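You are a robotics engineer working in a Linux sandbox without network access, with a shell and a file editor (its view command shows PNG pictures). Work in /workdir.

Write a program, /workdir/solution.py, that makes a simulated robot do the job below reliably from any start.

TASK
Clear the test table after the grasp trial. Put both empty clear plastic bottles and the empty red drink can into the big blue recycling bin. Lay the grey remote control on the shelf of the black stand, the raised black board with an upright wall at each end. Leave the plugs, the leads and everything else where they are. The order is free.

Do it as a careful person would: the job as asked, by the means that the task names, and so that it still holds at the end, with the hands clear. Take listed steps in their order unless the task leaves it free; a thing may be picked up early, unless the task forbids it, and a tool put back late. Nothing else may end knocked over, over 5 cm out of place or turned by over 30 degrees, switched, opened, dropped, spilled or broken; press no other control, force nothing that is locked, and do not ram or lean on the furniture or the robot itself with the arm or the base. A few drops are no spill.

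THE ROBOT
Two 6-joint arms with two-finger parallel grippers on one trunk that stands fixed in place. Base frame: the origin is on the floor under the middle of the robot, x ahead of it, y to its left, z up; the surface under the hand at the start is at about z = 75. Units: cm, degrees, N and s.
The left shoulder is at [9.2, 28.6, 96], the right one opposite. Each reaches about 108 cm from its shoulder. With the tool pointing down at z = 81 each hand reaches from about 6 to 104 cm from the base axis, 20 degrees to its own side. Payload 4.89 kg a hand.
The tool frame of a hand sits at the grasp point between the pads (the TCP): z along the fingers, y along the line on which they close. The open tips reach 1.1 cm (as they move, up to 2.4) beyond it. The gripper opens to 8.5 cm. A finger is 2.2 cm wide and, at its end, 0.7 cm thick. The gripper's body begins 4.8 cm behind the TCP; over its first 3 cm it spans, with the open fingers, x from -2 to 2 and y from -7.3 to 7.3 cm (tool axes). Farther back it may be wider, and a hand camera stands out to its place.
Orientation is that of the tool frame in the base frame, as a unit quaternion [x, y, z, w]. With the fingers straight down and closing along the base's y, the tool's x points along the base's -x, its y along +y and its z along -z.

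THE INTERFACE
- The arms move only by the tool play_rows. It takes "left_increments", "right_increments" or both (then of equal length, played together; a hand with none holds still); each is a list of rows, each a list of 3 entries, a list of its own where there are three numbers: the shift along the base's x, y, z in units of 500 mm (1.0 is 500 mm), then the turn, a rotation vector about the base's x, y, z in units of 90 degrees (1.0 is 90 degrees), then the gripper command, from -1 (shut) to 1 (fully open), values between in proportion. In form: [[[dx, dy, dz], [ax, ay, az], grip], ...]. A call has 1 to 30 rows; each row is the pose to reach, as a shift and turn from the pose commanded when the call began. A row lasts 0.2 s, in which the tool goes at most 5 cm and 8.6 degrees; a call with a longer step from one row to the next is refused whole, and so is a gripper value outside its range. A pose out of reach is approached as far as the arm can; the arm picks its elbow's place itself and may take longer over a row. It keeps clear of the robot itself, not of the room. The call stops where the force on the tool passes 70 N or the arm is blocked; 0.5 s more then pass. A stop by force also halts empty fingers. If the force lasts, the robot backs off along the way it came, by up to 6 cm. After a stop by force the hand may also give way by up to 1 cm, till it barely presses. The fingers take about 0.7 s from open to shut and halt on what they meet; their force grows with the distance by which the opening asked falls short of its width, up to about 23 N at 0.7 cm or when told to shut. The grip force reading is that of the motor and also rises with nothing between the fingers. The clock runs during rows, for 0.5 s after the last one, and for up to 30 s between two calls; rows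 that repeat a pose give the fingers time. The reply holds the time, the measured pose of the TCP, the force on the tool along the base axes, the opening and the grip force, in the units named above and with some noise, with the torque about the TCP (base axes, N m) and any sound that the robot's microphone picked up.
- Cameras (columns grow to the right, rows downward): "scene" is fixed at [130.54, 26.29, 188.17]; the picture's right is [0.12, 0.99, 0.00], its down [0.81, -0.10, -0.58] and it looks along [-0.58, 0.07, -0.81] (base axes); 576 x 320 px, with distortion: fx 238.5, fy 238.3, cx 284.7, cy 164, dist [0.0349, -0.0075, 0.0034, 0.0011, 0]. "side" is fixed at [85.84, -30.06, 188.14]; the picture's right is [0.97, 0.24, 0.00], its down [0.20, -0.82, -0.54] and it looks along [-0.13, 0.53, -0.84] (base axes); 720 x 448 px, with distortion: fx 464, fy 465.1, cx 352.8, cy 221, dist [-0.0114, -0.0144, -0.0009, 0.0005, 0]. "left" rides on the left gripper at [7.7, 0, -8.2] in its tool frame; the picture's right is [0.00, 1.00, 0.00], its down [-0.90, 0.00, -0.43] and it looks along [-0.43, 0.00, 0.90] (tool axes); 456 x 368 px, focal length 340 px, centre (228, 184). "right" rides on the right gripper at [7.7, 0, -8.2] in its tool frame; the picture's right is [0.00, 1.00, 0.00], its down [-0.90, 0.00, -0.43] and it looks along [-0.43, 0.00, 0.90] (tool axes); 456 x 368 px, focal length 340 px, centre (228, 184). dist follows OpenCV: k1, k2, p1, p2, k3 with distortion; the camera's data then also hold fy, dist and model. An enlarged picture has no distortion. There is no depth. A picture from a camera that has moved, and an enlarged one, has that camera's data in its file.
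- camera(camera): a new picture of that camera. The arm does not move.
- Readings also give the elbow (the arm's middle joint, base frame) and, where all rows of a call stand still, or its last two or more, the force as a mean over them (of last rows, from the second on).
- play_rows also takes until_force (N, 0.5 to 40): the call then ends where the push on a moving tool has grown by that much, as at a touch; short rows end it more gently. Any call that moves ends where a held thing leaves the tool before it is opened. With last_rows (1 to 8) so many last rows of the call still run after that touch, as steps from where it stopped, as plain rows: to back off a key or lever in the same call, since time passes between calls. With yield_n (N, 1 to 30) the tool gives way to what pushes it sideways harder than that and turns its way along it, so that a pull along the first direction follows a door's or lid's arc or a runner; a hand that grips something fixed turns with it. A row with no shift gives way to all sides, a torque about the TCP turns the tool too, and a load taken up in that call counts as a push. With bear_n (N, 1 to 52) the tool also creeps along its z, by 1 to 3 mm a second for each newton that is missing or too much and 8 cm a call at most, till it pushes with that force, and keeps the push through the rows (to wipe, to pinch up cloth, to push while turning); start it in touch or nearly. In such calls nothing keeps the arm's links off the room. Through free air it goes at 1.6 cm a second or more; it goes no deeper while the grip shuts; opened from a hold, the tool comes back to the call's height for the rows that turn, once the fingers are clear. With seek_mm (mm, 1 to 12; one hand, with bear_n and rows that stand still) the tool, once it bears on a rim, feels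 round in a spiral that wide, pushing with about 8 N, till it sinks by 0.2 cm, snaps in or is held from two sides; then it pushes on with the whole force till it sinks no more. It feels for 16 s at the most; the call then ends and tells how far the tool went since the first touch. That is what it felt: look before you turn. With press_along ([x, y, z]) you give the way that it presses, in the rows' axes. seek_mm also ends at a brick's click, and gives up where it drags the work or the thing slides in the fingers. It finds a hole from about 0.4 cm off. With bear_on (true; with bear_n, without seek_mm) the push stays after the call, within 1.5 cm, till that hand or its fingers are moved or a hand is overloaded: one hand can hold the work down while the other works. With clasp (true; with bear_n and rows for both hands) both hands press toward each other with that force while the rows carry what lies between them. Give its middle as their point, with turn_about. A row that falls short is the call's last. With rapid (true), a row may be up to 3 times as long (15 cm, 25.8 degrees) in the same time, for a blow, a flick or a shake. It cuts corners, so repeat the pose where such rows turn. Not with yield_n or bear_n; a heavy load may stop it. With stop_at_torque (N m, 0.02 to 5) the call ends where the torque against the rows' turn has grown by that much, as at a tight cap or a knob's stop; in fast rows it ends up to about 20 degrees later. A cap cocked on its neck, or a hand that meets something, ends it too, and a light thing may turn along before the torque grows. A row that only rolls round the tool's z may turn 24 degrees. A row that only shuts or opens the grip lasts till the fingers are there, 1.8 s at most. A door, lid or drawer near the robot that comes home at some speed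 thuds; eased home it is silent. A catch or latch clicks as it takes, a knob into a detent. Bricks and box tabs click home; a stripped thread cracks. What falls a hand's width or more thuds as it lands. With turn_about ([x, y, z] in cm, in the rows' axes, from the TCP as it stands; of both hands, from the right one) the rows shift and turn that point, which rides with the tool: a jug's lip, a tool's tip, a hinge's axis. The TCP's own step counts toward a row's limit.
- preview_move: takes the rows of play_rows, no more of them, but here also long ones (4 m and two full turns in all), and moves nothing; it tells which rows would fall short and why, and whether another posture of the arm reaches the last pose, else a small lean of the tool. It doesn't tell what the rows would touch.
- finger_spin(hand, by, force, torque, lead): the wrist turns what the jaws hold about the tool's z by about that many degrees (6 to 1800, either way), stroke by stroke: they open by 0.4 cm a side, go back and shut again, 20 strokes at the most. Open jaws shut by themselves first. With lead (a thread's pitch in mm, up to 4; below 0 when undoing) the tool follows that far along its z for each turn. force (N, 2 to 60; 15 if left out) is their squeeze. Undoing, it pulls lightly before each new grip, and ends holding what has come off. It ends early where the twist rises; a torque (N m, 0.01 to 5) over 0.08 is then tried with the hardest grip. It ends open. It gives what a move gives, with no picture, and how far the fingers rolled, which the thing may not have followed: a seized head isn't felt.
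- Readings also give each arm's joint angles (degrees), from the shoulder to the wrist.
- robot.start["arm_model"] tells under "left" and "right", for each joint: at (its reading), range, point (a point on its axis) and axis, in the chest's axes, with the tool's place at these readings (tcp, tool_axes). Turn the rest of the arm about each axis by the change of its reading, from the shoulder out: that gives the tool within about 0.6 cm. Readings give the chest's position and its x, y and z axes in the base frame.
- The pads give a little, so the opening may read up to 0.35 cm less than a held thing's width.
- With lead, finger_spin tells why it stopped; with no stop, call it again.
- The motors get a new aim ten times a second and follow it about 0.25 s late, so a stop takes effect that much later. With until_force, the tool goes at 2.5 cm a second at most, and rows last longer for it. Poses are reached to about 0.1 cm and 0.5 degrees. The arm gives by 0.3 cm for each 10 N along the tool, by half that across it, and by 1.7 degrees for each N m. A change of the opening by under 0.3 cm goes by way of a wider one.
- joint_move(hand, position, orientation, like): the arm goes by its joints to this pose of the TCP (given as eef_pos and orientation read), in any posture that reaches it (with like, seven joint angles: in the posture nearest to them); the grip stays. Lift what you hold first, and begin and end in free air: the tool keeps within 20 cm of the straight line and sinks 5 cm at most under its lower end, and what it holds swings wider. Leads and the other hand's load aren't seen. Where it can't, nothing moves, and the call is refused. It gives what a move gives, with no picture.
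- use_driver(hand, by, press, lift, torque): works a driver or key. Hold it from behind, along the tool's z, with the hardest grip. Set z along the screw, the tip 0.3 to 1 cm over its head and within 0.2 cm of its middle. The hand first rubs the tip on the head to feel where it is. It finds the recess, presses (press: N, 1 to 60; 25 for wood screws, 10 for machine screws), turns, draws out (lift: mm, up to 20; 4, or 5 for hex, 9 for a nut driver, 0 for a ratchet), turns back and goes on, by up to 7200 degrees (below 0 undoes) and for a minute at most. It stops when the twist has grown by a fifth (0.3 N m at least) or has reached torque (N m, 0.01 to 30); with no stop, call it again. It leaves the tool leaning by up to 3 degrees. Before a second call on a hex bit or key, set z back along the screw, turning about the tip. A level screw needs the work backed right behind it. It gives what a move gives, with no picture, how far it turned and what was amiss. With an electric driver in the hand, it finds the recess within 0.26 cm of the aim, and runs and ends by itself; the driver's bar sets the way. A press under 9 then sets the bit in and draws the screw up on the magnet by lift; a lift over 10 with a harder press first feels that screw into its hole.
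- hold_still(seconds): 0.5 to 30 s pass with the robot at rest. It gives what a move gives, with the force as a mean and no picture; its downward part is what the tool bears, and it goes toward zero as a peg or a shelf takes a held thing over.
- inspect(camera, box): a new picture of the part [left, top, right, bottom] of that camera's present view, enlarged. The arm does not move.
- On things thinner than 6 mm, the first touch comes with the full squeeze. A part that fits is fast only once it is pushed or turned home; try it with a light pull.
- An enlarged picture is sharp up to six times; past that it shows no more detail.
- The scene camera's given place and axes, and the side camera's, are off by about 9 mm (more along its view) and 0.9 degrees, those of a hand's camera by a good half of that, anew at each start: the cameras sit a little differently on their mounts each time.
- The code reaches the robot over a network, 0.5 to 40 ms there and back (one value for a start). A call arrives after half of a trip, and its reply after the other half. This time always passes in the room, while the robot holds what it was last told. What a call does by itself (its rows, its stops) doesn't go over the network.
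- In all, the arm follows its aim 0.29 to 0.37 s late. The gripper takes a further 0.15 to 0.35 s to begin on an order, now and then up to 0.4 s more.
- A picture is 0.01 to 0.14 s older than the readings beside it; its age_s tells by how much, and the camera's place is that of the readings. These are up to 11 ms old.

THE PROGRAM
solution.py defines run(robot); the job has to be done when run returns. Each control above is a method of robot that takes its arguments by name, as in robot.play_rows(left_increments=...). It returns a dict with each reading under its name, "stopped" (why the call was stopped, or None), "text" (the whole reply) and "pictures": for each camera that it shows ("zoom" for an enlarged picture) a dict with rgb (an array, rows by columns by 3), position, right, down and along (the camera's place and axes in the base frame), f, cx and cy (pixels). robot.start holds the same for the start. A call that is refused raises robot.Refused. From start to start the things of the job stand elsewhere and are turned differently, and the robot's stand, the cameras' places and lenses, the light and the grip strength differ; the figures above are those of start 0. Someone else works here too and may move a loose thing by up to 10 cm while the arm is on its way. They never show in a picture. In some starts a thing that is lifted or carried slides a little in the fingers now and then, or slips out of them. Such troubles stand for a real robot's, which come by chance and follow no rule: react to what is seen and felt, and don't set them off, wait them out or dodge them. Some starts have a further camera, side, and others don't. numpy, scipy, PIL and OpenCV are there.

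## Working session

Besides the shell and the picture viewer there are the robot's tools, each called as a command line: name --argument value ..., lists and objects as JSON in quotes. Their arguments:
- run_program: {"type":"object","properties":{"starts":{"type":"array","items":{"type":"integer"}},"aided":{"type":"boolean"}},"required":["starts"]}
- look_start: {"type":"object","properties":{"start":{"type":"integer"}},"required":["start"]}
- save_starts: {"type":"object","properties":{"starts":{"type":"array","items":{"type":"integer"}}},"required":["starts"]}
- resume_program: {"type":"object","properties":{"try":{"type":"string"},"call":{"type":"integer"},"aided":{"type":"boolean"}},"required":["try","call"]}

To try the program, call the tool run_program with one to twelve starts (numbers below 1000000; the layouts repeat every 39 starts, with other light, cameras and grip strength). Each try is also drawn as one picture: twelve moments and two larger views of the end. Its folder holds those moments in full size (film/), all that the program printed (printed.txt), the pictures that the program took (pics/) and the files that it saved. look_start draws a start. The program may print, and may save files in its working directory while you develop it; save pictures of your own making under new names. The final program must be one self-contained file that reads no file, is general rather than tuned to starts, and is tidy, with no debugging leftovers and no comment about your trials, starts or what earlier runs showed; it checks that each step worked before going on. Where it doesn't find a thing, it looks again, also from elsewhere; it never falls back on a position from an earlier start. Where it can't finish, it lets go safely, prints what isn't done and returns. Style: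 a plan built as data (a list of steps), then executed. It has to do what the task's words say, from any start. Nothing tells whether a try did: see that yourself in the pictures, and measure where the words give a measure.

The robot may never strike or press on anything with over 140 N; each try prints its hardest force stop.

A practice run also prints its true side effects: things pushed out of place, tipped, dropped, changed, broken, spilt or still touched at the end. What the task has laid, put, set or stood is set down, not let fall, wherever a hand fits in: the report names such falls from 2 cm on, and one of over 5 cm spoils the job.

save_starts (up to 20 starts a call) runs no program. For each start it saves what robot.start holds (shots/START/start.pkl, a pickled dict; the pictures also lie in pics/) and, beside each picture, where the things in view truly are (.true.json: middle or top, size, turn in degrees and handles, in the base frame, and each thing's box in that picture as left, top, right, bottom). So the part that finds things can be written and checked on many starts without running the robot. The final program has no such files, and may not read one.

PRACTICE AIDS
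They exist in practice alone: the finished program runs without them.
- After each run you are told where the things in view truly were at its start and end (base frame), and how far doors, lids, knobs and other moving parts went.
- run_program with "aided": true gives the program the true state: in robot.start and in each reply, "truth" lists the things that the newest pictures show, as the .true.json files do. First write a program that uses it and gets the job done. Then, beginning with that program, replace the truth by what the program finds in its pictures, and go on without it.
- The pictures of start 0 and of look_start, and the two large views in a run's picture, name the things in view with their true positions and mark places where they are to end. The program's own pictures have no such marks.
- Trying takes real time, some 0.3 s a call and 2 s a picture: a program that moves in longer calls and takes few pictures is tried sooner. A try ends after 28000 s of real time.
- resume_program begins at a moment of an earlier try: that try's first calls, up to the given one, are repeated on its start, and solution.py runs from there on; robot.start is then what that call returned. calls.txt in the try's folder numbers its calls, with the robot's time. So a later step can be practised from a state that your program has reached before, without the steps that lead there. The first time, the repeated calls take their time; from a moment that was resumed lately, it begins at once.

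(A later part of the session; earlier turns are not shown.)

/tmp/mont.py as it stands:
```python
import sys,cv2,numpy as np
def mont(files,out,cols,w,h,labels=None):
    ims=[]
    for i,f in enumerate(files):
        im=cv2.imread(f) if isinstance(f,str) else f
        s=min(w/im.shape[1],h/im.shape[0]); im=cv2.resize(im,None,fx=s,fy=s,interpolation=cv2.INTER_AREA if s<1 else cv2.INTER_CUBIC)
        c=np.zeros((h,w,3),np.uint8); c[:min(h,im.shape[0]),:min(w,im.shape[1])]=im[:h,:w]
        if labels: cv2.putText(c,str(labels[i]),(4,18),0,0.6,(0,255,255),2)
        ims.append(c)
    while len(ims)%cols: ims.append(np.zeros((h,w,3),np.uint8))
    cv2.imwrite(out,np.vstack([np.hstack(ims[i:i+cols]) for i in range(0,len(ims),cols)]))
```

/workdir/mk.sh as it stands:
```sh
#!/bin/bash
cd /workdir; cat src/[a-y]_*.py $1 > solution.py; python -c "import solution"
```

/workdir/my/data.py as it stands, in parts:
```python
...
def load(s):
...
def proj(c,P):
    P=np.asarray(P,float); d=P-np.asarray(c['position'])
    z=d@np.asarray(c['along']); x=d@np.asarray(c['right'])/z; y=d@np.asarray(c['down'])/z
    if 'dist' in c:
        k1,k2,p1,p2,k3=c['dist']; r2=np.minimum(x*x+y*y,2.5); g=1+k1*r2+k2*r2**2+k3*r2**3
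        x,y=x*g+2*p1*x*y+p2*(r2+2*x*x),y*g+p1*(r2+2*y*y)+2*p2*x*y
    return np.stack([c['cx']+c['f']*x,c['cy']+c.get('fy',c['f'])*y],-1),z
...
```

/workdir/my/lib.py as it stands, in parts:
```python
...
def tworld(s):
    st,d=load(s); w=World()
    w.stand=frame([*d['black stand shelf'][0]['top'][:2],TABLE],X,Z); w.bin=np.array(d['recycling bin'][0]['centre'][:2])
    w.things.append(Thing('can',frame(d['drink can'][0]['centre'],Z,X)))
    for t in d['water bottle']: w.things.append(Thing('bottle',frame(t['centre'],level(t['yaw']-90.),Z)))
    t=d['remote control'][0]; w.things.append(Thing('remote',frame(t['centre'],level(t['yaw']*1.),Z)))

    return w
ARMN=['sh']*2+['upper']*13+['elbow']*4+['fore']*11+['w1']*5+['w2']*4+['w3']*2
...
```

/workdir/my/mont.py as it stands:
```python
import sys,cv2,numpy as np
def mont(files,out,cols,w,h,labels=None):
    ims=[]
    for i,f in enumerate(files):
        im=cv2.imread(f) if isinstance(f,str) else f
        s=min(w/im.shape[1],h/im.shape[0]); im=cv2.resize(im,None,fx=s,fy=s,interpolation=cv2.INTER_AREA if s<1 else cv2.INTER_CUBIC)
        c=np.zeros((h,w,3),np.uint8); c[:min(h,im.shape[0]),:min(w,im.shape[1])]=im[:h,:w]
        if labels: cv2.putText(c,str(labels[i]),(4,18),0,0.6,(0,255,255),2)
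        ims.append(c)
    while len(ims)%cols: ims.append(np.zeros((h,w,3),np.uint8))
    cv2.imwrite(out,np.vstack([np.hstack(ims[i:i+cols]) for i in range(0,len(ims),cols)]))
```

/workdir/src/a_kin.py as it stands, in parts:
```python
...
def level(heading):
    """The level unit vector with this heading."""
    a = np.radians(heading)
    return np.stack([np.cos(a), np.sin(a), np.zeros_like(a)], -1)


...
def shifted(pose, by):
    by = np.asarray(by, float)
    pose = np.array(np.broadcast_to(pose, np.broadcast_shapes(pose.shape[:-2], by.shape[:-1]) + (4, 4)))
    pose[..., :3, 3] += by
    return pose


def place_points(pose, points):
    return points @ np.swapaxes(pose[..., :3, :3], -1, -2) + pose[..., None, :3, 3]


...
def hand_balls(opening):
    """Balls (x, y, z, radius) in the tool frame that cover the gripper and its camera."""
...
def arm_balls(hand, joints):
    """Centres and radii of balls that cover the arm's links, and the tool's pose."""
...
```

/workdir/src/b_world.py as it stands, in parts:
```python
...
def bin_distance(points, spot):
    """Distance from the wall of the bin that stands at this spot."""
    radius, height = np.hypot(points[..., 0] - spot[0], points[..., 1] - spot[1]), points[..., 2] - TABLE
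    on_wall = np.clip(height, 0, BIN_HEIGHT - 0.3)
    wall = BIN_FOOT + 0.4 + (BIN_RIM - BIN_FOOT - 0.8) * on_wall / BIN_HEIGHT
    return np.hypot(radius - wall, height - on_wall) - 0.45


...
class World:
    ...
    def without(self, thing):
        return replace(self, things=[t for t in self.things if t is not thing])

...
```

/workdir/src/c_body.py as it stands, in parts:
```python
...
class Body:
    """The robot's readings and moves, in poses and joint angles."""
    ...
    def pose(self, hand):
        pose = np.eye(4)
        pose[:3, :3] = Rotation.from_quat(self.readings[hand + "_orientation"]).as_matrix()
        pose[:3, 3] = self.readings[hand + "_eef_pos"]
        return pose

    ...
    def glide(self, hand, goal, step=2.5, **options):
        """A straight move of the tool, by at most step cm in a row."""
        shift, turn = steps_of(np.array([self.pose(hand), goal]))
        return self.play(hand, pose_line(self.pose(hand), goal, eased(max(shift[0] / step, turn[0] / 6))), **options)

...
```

run_program --starts '[1]' --aided true

```text
start 1: the program ran to its end; ended at 185 s after 79 calls; force stops 0; side effects: none; picture: runs/007_start1/film.png
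truly, at the start (base frame, cm): water bottle middle [69.4, -34.9, 78.1], turned -121.0 degrees; recycling bin middle [31.2, 0.8, 88.5], turned 160.0 degrees; water bottle middle [83.1, -19.7, 78.1], turned -21.0 degrees; drink can middle [61.3, 21.8, 81.1], turned 5.0 degrees; remote control middle [106.9, -31.2, 75.9], turned -103.0 degrees; black stand shelf top [96.8, 14.8, 100.6], turned -90.0 degrees
truly, at the end (base frame, cm): water bottle middle [26.2, 2.1, 85.5], turned -90.0 degrees; recycling bin middle [31.2, 0.8, 88.5], turned 160.0 degrees; water bottle middle [78.9, -27.3, 78.1], turned 148.0 degrees; drink can middle [35.3, 3.7, 81.5], turned 51.0 degrees; remote control middle [106.9, -31.2, 75.9], turned -103.0 degrees; black stand shelf top [96.8, 14.8, 100.6], turned -90.0 degrees; earth lead middle [65.9, -22.6, 75.3]; gripper cable middle [68.8, -16.5, 75.8]; serial cable middle [72.3, -13.6, 76.7]; test plug middle [64.0, -28.8, 75.5], turned -128.0 degrees; switch lead middle [69.0, -10.4, 75.4]; bottle cap middle [73.6, -35.7, 78.1], turned 148.0 degrees; test plug middle [63.7, -36.3, 75.5], turned 100.0 degrees; jumper lead middle [65.7, -41.4, 75.2]; jumper lead connector middle [69.4, -41.2, 75.3], turned 40.0 degrees; long test lead middle [95.4, -15.9, 75.9]
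truly, parts that move: rail carriage slides from 0 (shut) to 90 (open) mm: 0 at the start, 0 to 0 on the way, 0 at the end
'yaw': -103.0, 'tilt': 0}]
   pic 20 right left [{'name': 'water bottle', 'centre': [26.2, 2.1, 85.5], 'yaw': -90.0, 'tilt': 0}, {'name': 'recycling bin', 'centre': [31.2, 0.8, 88.5], 'yaw': 160.0, 'tilt': 0}, {'name': 'water bottle', 'centre': [83.1, -19.7, 78.1], 'yaw': -21.0, 'tilt': 90}, {'name': 'drink can', 'centre': [35.3, 3.7, 81.5], 'yaw': 51.0, 'tilt': 0}, {'name': 'remote control', 'centre': [106.9, -31.2, 75.9], 'yaw': -103.0, 'tilt': 0}]
bottle 0 Transfer [ 83.1 -19.7  78.1] 2.3 164.7
   squeeze 2.78 3.06 10.6
   hold 3.06 10.6
   pic 23 right lifted [{'name': 'water bottle', 'centre': [26.2, 2.1, 85.5], 'yaw': -90.0, 'tilt': 0}, {'name': 'recycling bin', 'centre': [31.2, 0.8, 88.5], 'yaw': 160.0, 'tilt': 0}, {'name': 'water bottle', 'centre': [81.9, -22.9, 86.3], 'yaw': -21.0, 'tilt': 90}, {'name': 'drink can', 'centre': [35.3, 3.7, 81.5], 'yaw': 51.0, 'tilt': 0}, {'name': 'remote control', 'centre': [106.9, -31.2, 75.9], 'yaw': -103.0, 'tilt': 0}]
TROUBLE the arm was stopped: stopped in row 11 (right hand): the held thing left the tool; the commanded pose is now the measured one time_s: 184.8
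left_eef_pos: [21.84, 29.88, 142.37]
left_orientation: [-0.044, 0.999, -0.002, -0.002]
left_ft_force: [1.1, 0.4, -0.7]
left_ft_torque: [0.01, 0.07, 0.0]
left_opening: 8.5
left_finger_force: 0.1
left_joint angles: [-5.3, -24.9, 0.0, 60.1, 35.0, 89.8, -0.3]
left_elbow: [-11.81, 39.5, 134.63]
right_eef_pos: [63.47, -20.32, 103.17]
right_orientation: [-0.671, 0.739, -0.013, 0.065]
right_ft_force: [0.5, -0.3, -0.9]
right_ft_torque: [0.02, 0.13, -0.01]
right_opening: 2.78
right_finger_force: 0.1
right_joint angles: [6.9, 12.6, 0.0, 94.5, 114.1, 87.0, -77.4]
right_elbow: [15.28, -39.96, 137.71]
right joints allow a turn about the tool's z of: [250.0, -90.0]
chest position: [0.04, -0.02, 95.99]
chest axes: [[1.0, 0.0, -0.0006], [0.0, 1.0, 0.0003], [0.0006, -0.0003, 1.0]]
hardest press of base, trunk or arm so far: 78 N
stops so far: 1
stopped in row 11 (right hand): the held thing left the tool; the commanded pose is now the measured one
   pic 24 scene trouble [{'name': 'water bottle', 'centre': [26.2, 2.1, 85.5], 'yaw': -90.0, 'tilt': 0}, {'name': 'recycling bin', 'centre': [31.2, 0.8, 88.5], 'yaw': 160.0, 'tilt': 0}, {'name': 'water bottle', 'centre': [78.8, -27.3, 78.1], 'yaw': 148.0, 'tilt': 90}, {'name': 'drink can', 'centre': [35.3, 3.7, 81.5], 'yaw': 51.0, 'tilt': 0}, {'name': 'remote control', 'centre': [106.9, -31.2, 75.9], 'yaw': -103.0, 'tilt': 0}]
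```

```bash
cd /workdir; cut -c1-330 runs/007_start1/printed.txt | sed "s/'name': //g; s/'centre': //g; s/water //g; s/recycling //; s/'//g" | head -60; cat runs/007_start1/calls.txt | tr '\n' ';'; python - <<'E'
import pickle
L=pickle.load(open('/workdir/runs/007_start1/log.pkl','rb'))
for i,l in enumerate(L): print(i+1,l['cam'],l['note'],l['readings']['time_s'],[x for x in l['readings']['text'].split('\n') if 'press' in x or 'sound' in x or 'stop' in x])
E
```

```text
can 0 Transfer [61.3 21.8 81.1] 1.3 32.3
   squeeze 6.28 6.51 5.5
   squeeze 6.15 6.44 10.8
   hold 6.44 11.1
   pic 9 left lifted [{bottle, [69.4, -34.9, 78.1], yaw: -121.0, tilt: 90}, {bin, [31.2, 0.8, 88.5], yaw: 160.0, tilt: 0}, {bottle, [83.1, -19.7, 78.1], yaw: -21.0, tilt: 90}, {drink can, [59.3, 21.8, 90.0], yaw: 4
   hold 6.44 11.0
   pic 10 left carried [{bottle, [69.4, -34.9, 78.1], yaw: -121.0, tilt: 90}, {bin, [31.2, 0.8, 88.5], yaw: 160.0, tilt: 0}, {bottle, [83.1, -19.7, 78.1], yaw: -21.0, tilt: 90}, {drink can, [34.7, 4.4, 112.5], yaw:
   pic 11 scene carried [{bottle, [69.4, -34.9, 78.1], yaw: -121.0, tilt: 90}, {bin, [31.2, 0.8, 88.5], yaw: 160.0, tilt: 0}, {bottle, [83.1, -19.7, 78.1], yaw: -21.0, tilt: 90}, {drink can, [34.7, 4.4, 112.5], yaw
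down None
touch stopped in row 14 (left hand): the arm was blocked (forearm on something outside); the commanded pose is now the measured one 1.9699999999999847 [-0.6, -0.6, -0.4]
   pic 12 left down [{bottle, [69.4, -34.9, 78.1], yaw: -121.0, tilt: 90}, {bin, [31.2, 0.8, 88.5], yaw: 160.0, tilt: 0}, {bottle, [83.1, -19.7, 78.1], yaw: -21.0, tilt: 90}, {drink can, [35.1, 4.0, 83.8], yaw: 49.
   pic 13 left left [{bottle, [69.4, -34.9, 78.1], yaw: -121.0, tilt: 90}, {bin, [31.2, 0.8, 88.5], yaw: 160.0, tilt: 0}, {bottle, [83.1, -19.7, 78.1], yaw: -21.0, tilt: 90}, {drink can, [35.3, 3.7, 81.5], yaw: 51.
bottle 0 Transfer [ 69.4 -34.9  78.1] 2.6 97.5
   squeeze 2.78 3.0 10.1
   hold 3.0 9.7
   pic 16 right lifted [{bottle, [67.0, -33.5, 86.5], yaw: -121.0, tilt: 89}, {bin, [31.2, 0.8, 88.5], yaw: 160.0, tilt: 0}, {bottle, [83.1, -19.7, 78.1], yaw: -21.0, tilt: 90}, {drink can, [35.3, 3.7, 81.5], yaw: 
   hold 3.0 10.0
   pic 17 right carried [{bottle, [26.4, 2.1, 116.2], yaw: -90.0, tilt: 0}, {bin, [31.2, 0.8, 88.5], yaw: 160.0, tilt: 0}, {bottle, [83.1, -19.7, 78.1], yaw: -21.0, tilt: 90}, {drink can, [35.3, 3.7, 81.5], yaw: 51
   pic 18 scene carried [{bottle, [26.4, 2.1, 116.2], yaw: -90.0, tilt: 0}, {bin, [31.2, 0.8, 88.5], yaw: 160.0, tilt: 0}, {bottle, [83.1, -19.7, 78.1], yaw: -21.0, tilt: 90}, {drink can, [35.3, 3.7, 81.5], yaw: 51
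down None
touch stopped in row 15 (right hand): the force on the tool changed by as much as was asked; the commanded pose now lies on the rows line, as far along as the tool got -0.15252918026051532 [-0.2, -0.3, -0.4]
   pic 19 right down [{bottle, [26.3, 2.1, 85.6], yaw: -90.0, tilt: 1}, {bin, [31.2, 0.8, 88.5], yaw: 160.0, tilt: 0}, {bottle, [83.1, -19.7, 78.1], yaw: -21.0, tilt: 90}, {drink can, [35.3, 3.7, 81.5], yaw: 51.0, 
   pic 20 right left [{bottle, [26.2, 2.1, 85.5], yaw: -90.0, tilt: 0}, {bin, [31.2, 0.8, 88.5], yaw: 160.0, tilt: 0}, {bottle, [83.1, -19.7, 78.1], yaw: -21.0, tilt: 90}, {drink can, [35.3, 3.7, 81.5], yaw: 51.0, 
bottle 0 Transfer [ 83.1 -19.7  78.1] 2.3 164.7
   squeeze 2.78 3.06 10.6
   hold 3.06 10.6
   pic 23 right lifted [{bottle, [26.2, 2.1, 85.5], yaw: -90.0, tilt: 0}, {bin, [31.2, 0.8, 88.5], yaw: 160.0, tilt: 0}, {bottle, [81.9, -22.9, 86.3], yaw: -21.0, tilt: 90}, {drink can, [35.3, 3.7, 81.5], yaw: 51.0
TROUBLE the arm was stopped: stopped in row 11 (right hand): the held thing left the tool; the commanded pose is now the measured one time_s: 184.8
left_eef_pos: [21.84, 29.88, 142.37]
left_orientation: [-0.044, 0.999, -0.002, -0.002]
left_ft_force: [1.1, 0.4, -0.7]
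left_ft_torque: [0.01, 0.07, 0.0]
left_opening: 8.5
left_finger_force: 0.1
left_joint angles: [-5.3, -24.9, 0.0, 60.1, 35.0, 89.8, -0.3]
left_elbow: [-11.81, 39.5, 134.63]
right_eef_pos: [63.47, -20.32, 103.17]
right_orientation: [-0.671, 0.739, -0.013, 0.065]
right_ft_force: [0.5, -0.3, -0.9]
right_ft_torque: [0.02, 0.13, -0.01]
right_opening: 2.78
right_finger_force: 0.1
right_joint angles: [6.9, 12.6, 0.0, 94.5, 114.1, 87.0, -77.4]
right_elbow: [15.28, -39.96, 137.71]
right joints allow a turn about the tools z of: [250.0, -90.0]
chest position: [0.04, -0.02, 95.99]
chest axes: [[1.0, 0.0, -0.0006], [0.0, 1.0, 0.0003], [0.0006, -0.0003, 1.0]]
hardest press of base, trunk or arm so far: 78 N
stops so far: 1
stopped in row 11 (right hand): the held thing left the tool; the commanded pose is now the measured one
   pic 24 scene trouble [{bottle, [26.2, 2.1, 85.5], yaw: -90.0, tilt: 0}, {bin, [31.2, 0.8, 88.5], yaw: 160.0, tilt: 0}, {bottle, [78.8, -27.3, 78.1], yaw: 148.0, tilt: 90}, {drink can, [35.3, 3.7, 81.5], yaw: 51.
1 3.1 s play_rows;2 5.8 s play_rows;3 5.9 s camera;4 5.9 s camera;5 7.1 s play_rows;6 12.4 s play_rows;7 12.5 s camera;8 13.7 s play_rows;9 18.4 s play_rows;10 18.4 s camera;11 19.6 s play_rows;12 23.3 s play_rows;13 23.4 s camera;14 24.6 s play_rows;15 27.3 s play_rows;16 27.3 s camera;17 28.5 s play_rows;18 32.3 s play_rows;19 32.4 s camera;20 34.7 s play_rows;21 40.5 s play_rows;22 45.2 s play_rows;23 45.2 s camera;24 50.1 s play_rows;25 51.8 s play_rows;26 53.3 s play_rows;27 55.0 s play_rows;28 57.1 s play_rows;29 57.1 s camera;30 61.7 s play_rows;31 61.7 s camera;32 61.7 s camera;33 68.4 s play_rows;34 75.1 s play_rows;35 76.0 s play_rows;36 80.1 s play_rows;37 80.1 s camera;38 81.6 s play_rows;39 83.5 s play_rows;40 87.2 s play_rows;41 87.2 s camera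;42 88.4 s play_rows;43 95.2 s play_rows;44 97.5 s play_rows;45 97.6 s camera;46 101.7 s play_rows;47 108.4 s play_rows;48 109.7 s play_rows;49 115.0 s play_rows;50 115.1 s camera;51 119.8 s play_rows;52 121.5 s play_rows;53 123.2 s play_rows;54 125.2 s play_rows;55 125.3 s camera;56 132.3 s play_rows;57 132.4 s camera;58 132.4 s camera;59 139.1 s play_rows;60 145.8 s play_rows;61 149.3 s play_rows;62 149.3 s camera;63 150.8 s play_rows;64 152.7 s play_rows;65 156.6 s play_rows;66 156.6 s camera;67 158.5 s play_rows;68 164.7 s play_rows;69 164.7 s camera;70 167.9 s play_rows;71 171.4 s play_rows;72 171.4 s camera;73 176.1 s play_rows;74 177.8 s play_rows;75 179.5 s play_rows;76 181.6 s play_rows;77 181.6 s camera;78 184.8 s play_rows;79 184.9 s camera;1 left  5.8 []
2 right  5.8 []
3 right  12.4 []
4 right  18.4 []
5 right  23.3 []
6 right  27.3 []
7 right  32.3 []
8 left  45.2 []
9 left lifted 57.1 []
10 left carried 61.7 []
11 scene carried 61.7 []
12 left down 80.1 ['hardest press of base, trunk or arm so far: 78 N', 'stops so far: 1', 'stopped in row 14 (left hand): the arm was blocked (forearm on something outside); the commanded pose is now the measured one']
13 left left 87.2 ['hardest press of base, trunk or arm so far: 78 N', 'stops so far: 1']
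14 left  97.5 ['hardest press of base, trunk or arm so far: 78 N', 'stops so far: 1']
15 right  115.0 ['hardest press of base, trunk or arm so far: 78 N', 'stops so far: 1']
16 right lifted 125.2 ['hardest press of base, trunk or arm so far: 78 N', 'stops so far: 1']
17 right carried 132.3 ['hardest press of base, trunk or arm so far: 78 N', 'stops so far: 1']
18 scene carried 132.3 ['hardest press of base, trunk or arm so far: 78 N', 'stops so far: 1']
19 right down 149.3 ['hardest press of base, trunk or arm so far: 78 N', 'stops so far: 1', "stopped in row 15 (right hand): the force on the tool changed by as much as was asked; the commanded pose now lies on the row's line, as far along as the tool got"]
20 right left 156.6 ['hardest press of base, trunk or arm so far: 78 N', 'stops so far: 1']
21 right  164.7 ['hardest press of base, trunk or arm so far: 78 N', 'stops so far: 1']
22 right  171.4 ['hardest press of base, trunk or arm so far: 78 N', 'stops so far: 1']
23 right lifted 181.6 ['hardest press of base, trunk or arm so far: 78 N', 'stops so far: 1']
24 scene trouble 184.8 ['hardest press of base, trunk or arm so far: 78 N', 'stops so far: 1', 'stopped in row 11 (right hand): the held thing left the tool; the commanded pose is now the measured one']
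```

View /workdir/runs/007_start1/film.png

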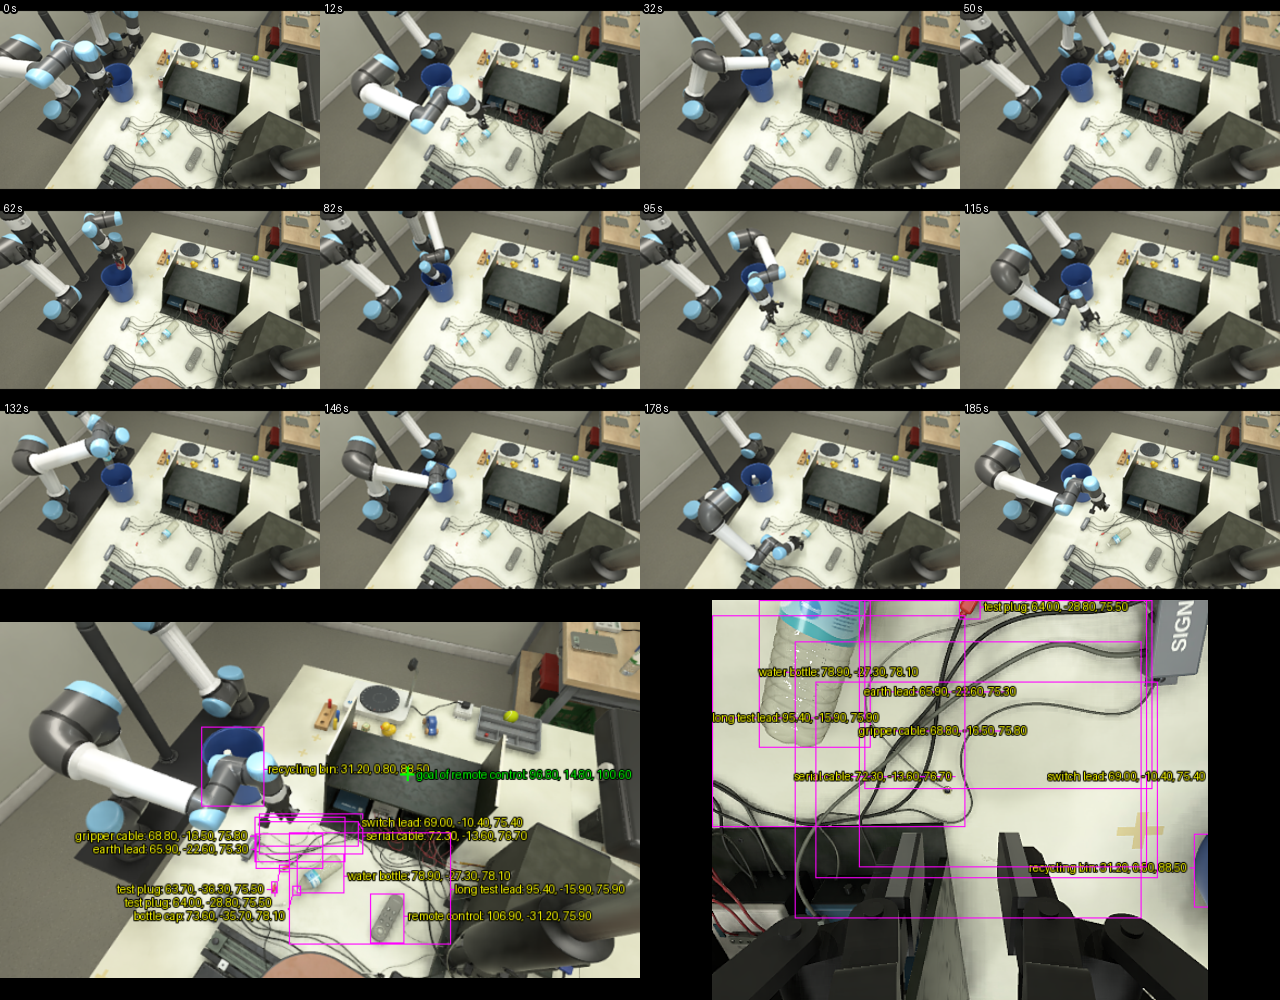

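```bash
cd /workdir/my; export OMP_NUM_THREADS=1; python - <<'E'
from lib import *
import pickle
L=pickle.load(open('/workdir/runs/007_start1/log.pkl','rb'))
r=L[11]['readings']; print(r['text'])
q=np.delete(np.array(r['left_joint angles']),2)
w=tworld(1); w=w.without(w.things[0])
links,lr,tool=arm_balls('left',q)
d=bin_distance(links,w.bin)-lr
for n,a,p in zip(ARMN,d,links): 
    if a<8: print(n,round(a,1),p.round(1))
b=hand_balls(6.4); d=bin_distance(place_points(tool,b[:,:3]),w.bin)-b[:,3]
for a,bb in zip(d,b):
    if a<3: print(round(a,1),bb)
print(tool.round(2))
from mont import mont
mont([cv2.cvtColor(L[i]['reply']['pictures'][L[i]['cam']]['rgb'],cv2.COLOR_RGB2BGR) for i in (6,7,8,9,11,12,13,14,15,16,18,19)],'m.png',4,456,368,[L[i]['note'] for i in (6,7,8,9,11,12,13,14,15,16,18,19)])
E
ls /workdir/runs/007_start1/film
```

```text
time_s: 80.1
left_eef_pos: [35.09, 4.08, 87.27]
left_orientation: [-0.376, 0.903, 0.07, 0.194]
left_ft_force: [-0.6, -0.6, -0.4]
left_ft_torque: [0.01, 0.02, 0.01]
left_opening: 6.44
left_finger_force: 10.7
left_joint angles: [48.2, 13.8, 0.0, 121.3, 134.8, 113.9, 93.5]
left_elbow: [12.39, 34.29, 137.23]
right_eef_pos: [21.62, -29.83, 142.46]
right_orientation: [0.044, 0.999, 0.001, 0.001]
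right_ft_force: [-0.1, 0.0, 0.6]
right_ft_torque: [0.0, 0.0, 0.01]
right_opening: 8.49
right_finger_force: 0.2
right_joint angles: [-4.9, -25.0, 0.0, 60.0, 35.1, 89.8, 0.1]
right_elbow: [-11.99, -39.55, 134.34]
left joints allow a turn about the tool's z of: [260.0, -80.0]
the left forearm leant on something, up to 79 N
chest position: [0.0, -0.0, 95.99]
chest axes: [[1.0, 0.0, 0.0], [0.0, 1.0, 0.0], [0.0, 0.0, 1.0]]
hardest press of base, trunk or arm so far: 78 N
stops so far: 1
stopped in row 14 (left hand): the arm was blocked (forearm on something outside); the commanded pose is now the measured one
fore 6.5 [ 28.8  15.4 112.3]
fore 3.3 [ 30.7  13.3 109.5]
w1 3.5 [ 32.2  14.7 109.5]
w1 3.2 [ 29.6  12.3 109.5]
w1 3.3 [ 27.   10.  109.5]
w1 3.4 [ 24.3   7.7 109.5]
w1 3.2 [ 21.7   5.4 109.5]
w2 3.1 [ 21.2   4.9 109.5]
w2 3.9 [ 23.4   2.4 109.5]
w2 5.0 [ 2.570e+01 -1.000e-01  1.095e+02]
w2 5.6 [ 27.9  -2.6 109.5]
w3 6.7 [ 27.3  -3.1 111.3]
w3 4.8 [ 28.8  -1.8 106.7]
2.0 [ 8.3  0.  -9.4  2.2]
2.5 [ 0.    -5.24  -6.475  2.   ]
2.4 [ 0.         -4.8        -3.59705967  1.7       ]
2.3 [-0.7        -3.55        1.40294033  0.45      ]
2.7 [-0.7        -3.55        0.20294033  0.45      ]
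2.7 [-0.7         3.55        1.40294033  0.45      ]
[[-6.400e-01 -7.100e-01  3.000e-01  3.511e+01]
 [-6.500e-01  7.100e-01  2.700e-01  4.050e+00]
 [-4.000e-01 -2.000e-02 -9.100e-01  8.733e+01]
 [ 0.000e+00  0.000e+00  0.000e+00  1.000e+00]]
00_0s.png
01_12s.png
02_32s.png
03_50s.png
04_62s.png
05_82s.png
06_95s.png
07_115s.png
08_132s.png
09_146s.png
10_178s.png
11_185s.png
```

View /workdir/my/m.png

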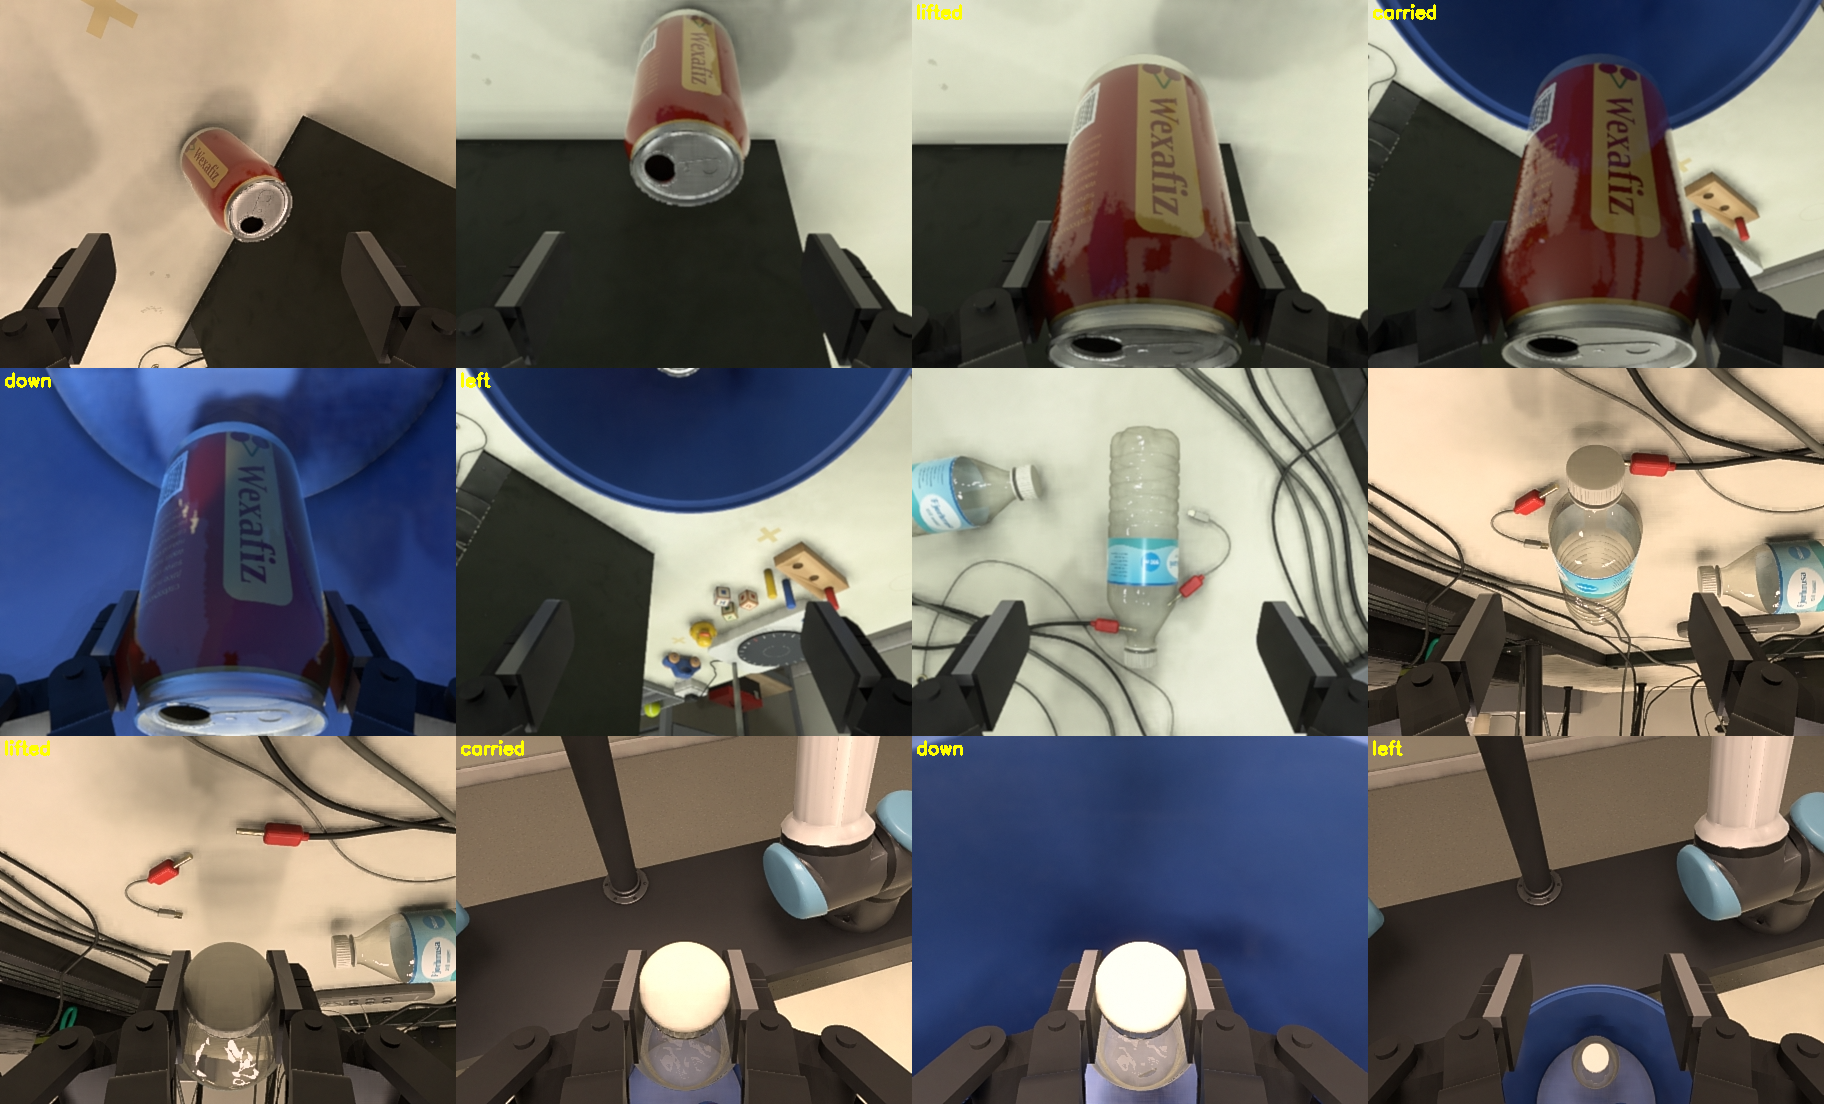

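```bash
cd /workdir/my; export OMP_NUM_THREADS=1; cat > z_look.py <<'E'

def run(robot):
    r=robot.start
    print(r['text'])
    robot.inspect(camera='scene',box=[200,40,380,190])
    robot.inspect(camera='side',box=[60,0,400,300])
    robot.camera(camera='scene'); robot.camera(camera='side')
    b=Body(robot)
    b.glide('left',shifted(b.pose('left'),0.5*Z),step=.3); print(b.readings['text'])
E
cd ..; ./mk.sh my/z_look.py; python - <<'E'
import pickle,json
st=pickle.load(open('/workdir/shots/1/start.pkl','rb'))
print(st['arm_model']['left'])
import glob
for f in glob.glob('/workdir/shots/1/pics/*scene*true.json'): print(open(f).read()[:1500])
E
```

```text
{'at': [22.7, 0.81, 0.0, 79.18, 80.0, 89.99, 22.71], 'range': [[-170.0, 170.0], [-95.0, 112.0], [0.0, 0.0], [2.0, 164.0], [-66.0, 273.0], [-170.0, 170.0], [-175.0, 175.0]], 'point': [[6.0, 42.0, 0.0], [0.67, 29.27, 0.0], [0.67, 29.27, 0.0], [6.29, 41.12, 42.5], [41.9, 26.22, 49.31], [37.0, 14.51, 49.31], [46.22, 10.64, 39.31]], 'axis': [[0.0, 0.0, -1.0], [0.386, 0.9225, 0.0], [0.0, 0.0, 0.0], [0.386, 0.9225, 0.0], [-0.386, -0.9225, 0.0], [0.9225, -0.386, 0.0002], [-0.0001, 0.0003, 1.0]], 'slides': [False, False, False, False, False, False, False], 'tcp': [46.22, 10.64, 25.1], 'tool_axes': [[-1.0, -0.0001, -0.0001], [-0.0001, 1.0, -0.0003], [0.0001, -0.0003, -1.0]]}
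{"time_s": 0.0, "things": [{"name": "water bottle", "centre": [69.4, -34.9, 78.1], "size": [6.4, 6.4, 20.3], "yaw": -121.0, "tilt": 90, "foot_top_z": [74.2, 82.0], "box": [245, 219, 280, 262]}, {"name": "recycling bin", "centre": [31.2, 0.8, 88.5], "size": [24.0, 24.0, 27.0], "yaw": 160.0, "tilt": 0, "foot_top_z": [75.0, 102.0], "box": [188, 94, 241, 165]}, {"name": "water bottle", "centre": [83.1, -19.7, 78.1], "size": [6.4, 6.4, 20.3], "yaw": -21.0, "tilt": 90, "foot_top_z": [73.6, 82.6], "box": [287, 197, 322, 235]}, {"name": "drink can", "centre": [61.3, 21.8, 81.1], "size": [6.6, 6.6, 12.2], "yaw": 5.0, "tilt": 0, "foot_top_z": [75.0, 87.2], "box": [284, 117, 294, 140]}, {"name": "remote control", "centre": [106.9, -31.2, 75.9], "size": [18.4, 5.3, 1.9], "yaw": -103.0, "tilt": 0, "foot_top_z": [75.0, 76.9], "box": [333, 244, 363, 288]}, {"name": "black stand shelf", "top": [96.8, 14.8, 100.6], "size": [27.0, 48.0], "yaw": -90.0}]}
```

resume_program --try "007_start1" --call 36 --aided true

```text
start 1: the program ran to its end; ended at 82 s after 5 calls; force stops 0; side effects: none; picture: runs/008_start1/film.png
truly, at the start (base frame, cm): water bottle middle [69.4, -34.9, 78.1], turned -121.0 degrees; recycling bin middle [31.2, 0.8, 88.5], turned 160.0 degrees; water bottle middle [83.1, -19.7, 78.1], turned -21.0 degrees; drink can middle [61.3, 21.8, 81.1], turned 5.0 degrees; remote control middle [106.9, -31.2, 75.9], turned -103.0 degrees; black stand shelf top [96.8, 14.8, 100.6], turned -90.0 degrees
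truly, at the end (base frame, cm): water bottle middle [69.4, -34.9, 78.1], turned -121.0 degrees; recycling bin middle [31.2, 0.8, 88.5], turned 160.0 degrees; water bottle middle [83.1, -19.7, 78.1], turned -21.0 degrees; drink can middle [35.4, 3.6, 81.5], turned 52.0 degrees; remote control middle [106.9, -31.2, 75.9], turned -103.0 degrees; black stand shelf top [96.8, 14.8, 100.6], turned -90.0 degrees; switch lead middle [69.0, -10.4, 75.4]; gripper cable middle [68.8, -16.5, 75.8]; serial cable middle [72.3, -13.6, 76.7]; earth lead middle [66.0, -22.6, 75.3]; bottle cap middle [61.0, -29.8, 78.1], turned -121.0 degrees
time_s: 79.9
left_eef_pos: [35.14, 4.07, 87.21]
left_orientation: [-0.379, 0.902, 0.071, 0.194]
left_ft_force: [-0.1, -0.3, 0.2]
left_ft_torque: [0.0, 0.0, 0.01]
left_opening: 6.44
left_finger_force: 10.8
left_joint angles: [48.1, 13.9, 0.0, 121.3, 134.7, 113.8, 93.8]
left_elbow: [12.16, 33.92, 137.45]
right_eef_pos: [21.64, -29.84, 142.45]
right_orientation: [0.044, 0.999, 0.001, -0.001]
right_ft_force: [-0.3, -0.6, 0.1]
right_ft_torque: [-0.02, -0.01, 0.01]
right_opening: 8.49
right_finger_force: 0.0
right_joint angles: [-5.0, -24.9, 0.0, 59.9, 34.8, 89.9, 0.1]
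right_elbow: [-12.25, -39.81, 134.41]
left joints allow a turn about the tool's z of: [260.0, -80.0]
the left forearm leant on something, up to 80 N
chest position: [0.0, -0.0, 95.99]
chest axes: [[1.0, 0.0, 0.0], [0.0, 1.0, 0.0], [0.0, 0.0, 1.0]]
hardest press of base, trunk or arm so far: 80 N
stops so far: 1
stopped in row 15 (left hand): the arm was blocked (forearm on something outside); the commanded pose is now the measured one
time_s: 82.1
left_eef_pos: [35.13, 4.07, 87.72]
left_orientation: [-0.379, 0.902, 0.071, 0.194]
left_ft_force: [0.6, 0.0, -0.2]
left_ft_torque: [-0.03, -0.02, -0.05]
left_opening: 8.49
left_finger_force: 0.2
left_joint angles: [48.1, 13.4, 0.0, 121.0, 133.9, 113.9, 93.8]
left_elbow: [12.08, 34.19, 137.42]
right_eef_pos: [21.63, -29.84, 142.45]
right_orientation: [0.044, 0.999, 0.001, -0.001]
right_ft_force: [0.5, 1.2, -0.4]
right_ft_torque: [-0.01, -0.01, -0.02]
right_opening: 8.49
right_finger_force: 0.1
right_joint angles: [-5.0, -24.9, 0.0, 59.9, 34.8, 89.9, 0.1]
right_elbow: [-12.25, -39.81, 134.41]
left joints allow a turn about the tool's z of: [260.0, -80.0]
chest position: [0.0, -0.0, 95.99]
chest axes: [[1.0, 0.0, 0.0], [0.0, 1.0, 0.0], [0.0, 0.0, 1.0]]
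hardest press of base, trunk or arm so far: 80 N
stops so far: 1
```

```bash
cd /workdir/my; ls ../runs/008_start1/pics; python - <<'E'
from lib import *
import json,glob
from mont import mont
q=np.array([48.1,13.9,121.3,134.7,113.8,93.8]); links,lr,tool=arm_balls('left',q)
ims=[]
for f in sorted(glob.glob('../runs/008_start1/pics/*zoom*.png')):
    c=json.load(open(f[:-4]+'.json')); im=cv2.imread(f); print(f,im.shape,c)
    ims.append(im)
mont(ims,'m.png',2,900,760)
E
```

```text
049_zoom.json
049_zoom.png
050_zoom.json
050_zoom.png
051_scene.json
051_scene.png
052_side.json
052_side.png
../runs/008_start1/pics/049_zoom.png (320, 576, 3) {'position': [91.86, -63.43, 194.44], 'right': [0.925, 0.3799, 0.0], 'down': [0.3251, -0.7916, -0.5174], 'along': [-0.1966, 0.4786, -0.8557], 'f': 593.1, 'cx': 277.0, 'cy': 264.4, 'age_s': 0.105}
../runs/008_start1/pics/050_zoom.png (450, 720, 3) {'position': [89.3, 71.0, 223.11], 'right': [-0.9337, 0.3581, 0.0], 'down': [0.2963, 0.7724, -0.5618], 'along': [-0.2012, -0.5246, -0.8273], 'f': 899.7, 'cx': 545.0, 'cy': 331.3, 'age_s': 0.123}
```

View /workdir/my/m.png

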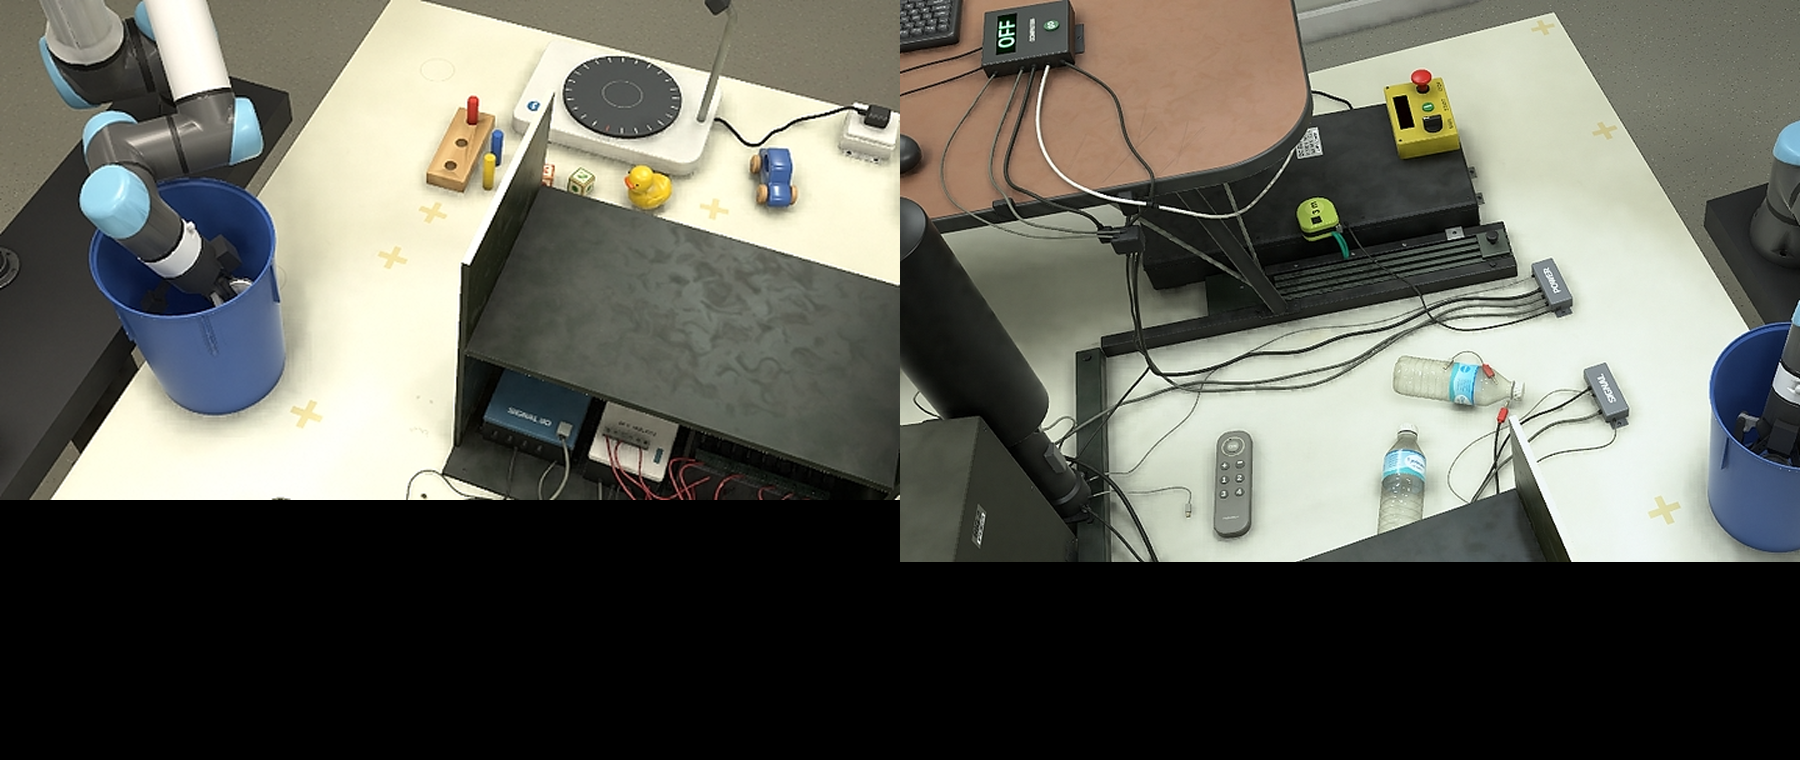

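```bash
cd /workdir/my; python - <<'E'
from lib import *
import json,glob
from mont import mont
q=np.array([48.1,13.9,121.3,134.7,113.8,93.8]); links,lr,tool=arm_balls('left',q)
ims=[]
for f in ['049_zoom','052_side']:
    f='../runs/008_start1/pics/'+f
    c=json.load(open(f+'.json')); im=cv2.imread(f+'.png'); S=3
    im=cv2.resize(im,None,fx=S,fy=S,interpolation=cv2.INTER_CUBIC)
    uv,z=proj(c,links)
    for p,r,d in zip(uv,lr,z): cv2.circle(im,tuple(int(a) for a in p*S),int(S*r*c['f']/d),(0,255,255),1)
    for h,r in((102,12),(75,9.5)):
        uv,_=proj(c,np.r_[31.2,.8,h]+r*level(np.arange(0,360,5.))); cv2.polylines(im,[(uv*S).astype(np.int32)],True,(0,0,255),1)
    ims.append(im[:900,:900] if 'zoom' in f else im[300:1200,1000:1900])
mont(ims,'m.png',2,900,900)
E
```

```text
(no output)
```

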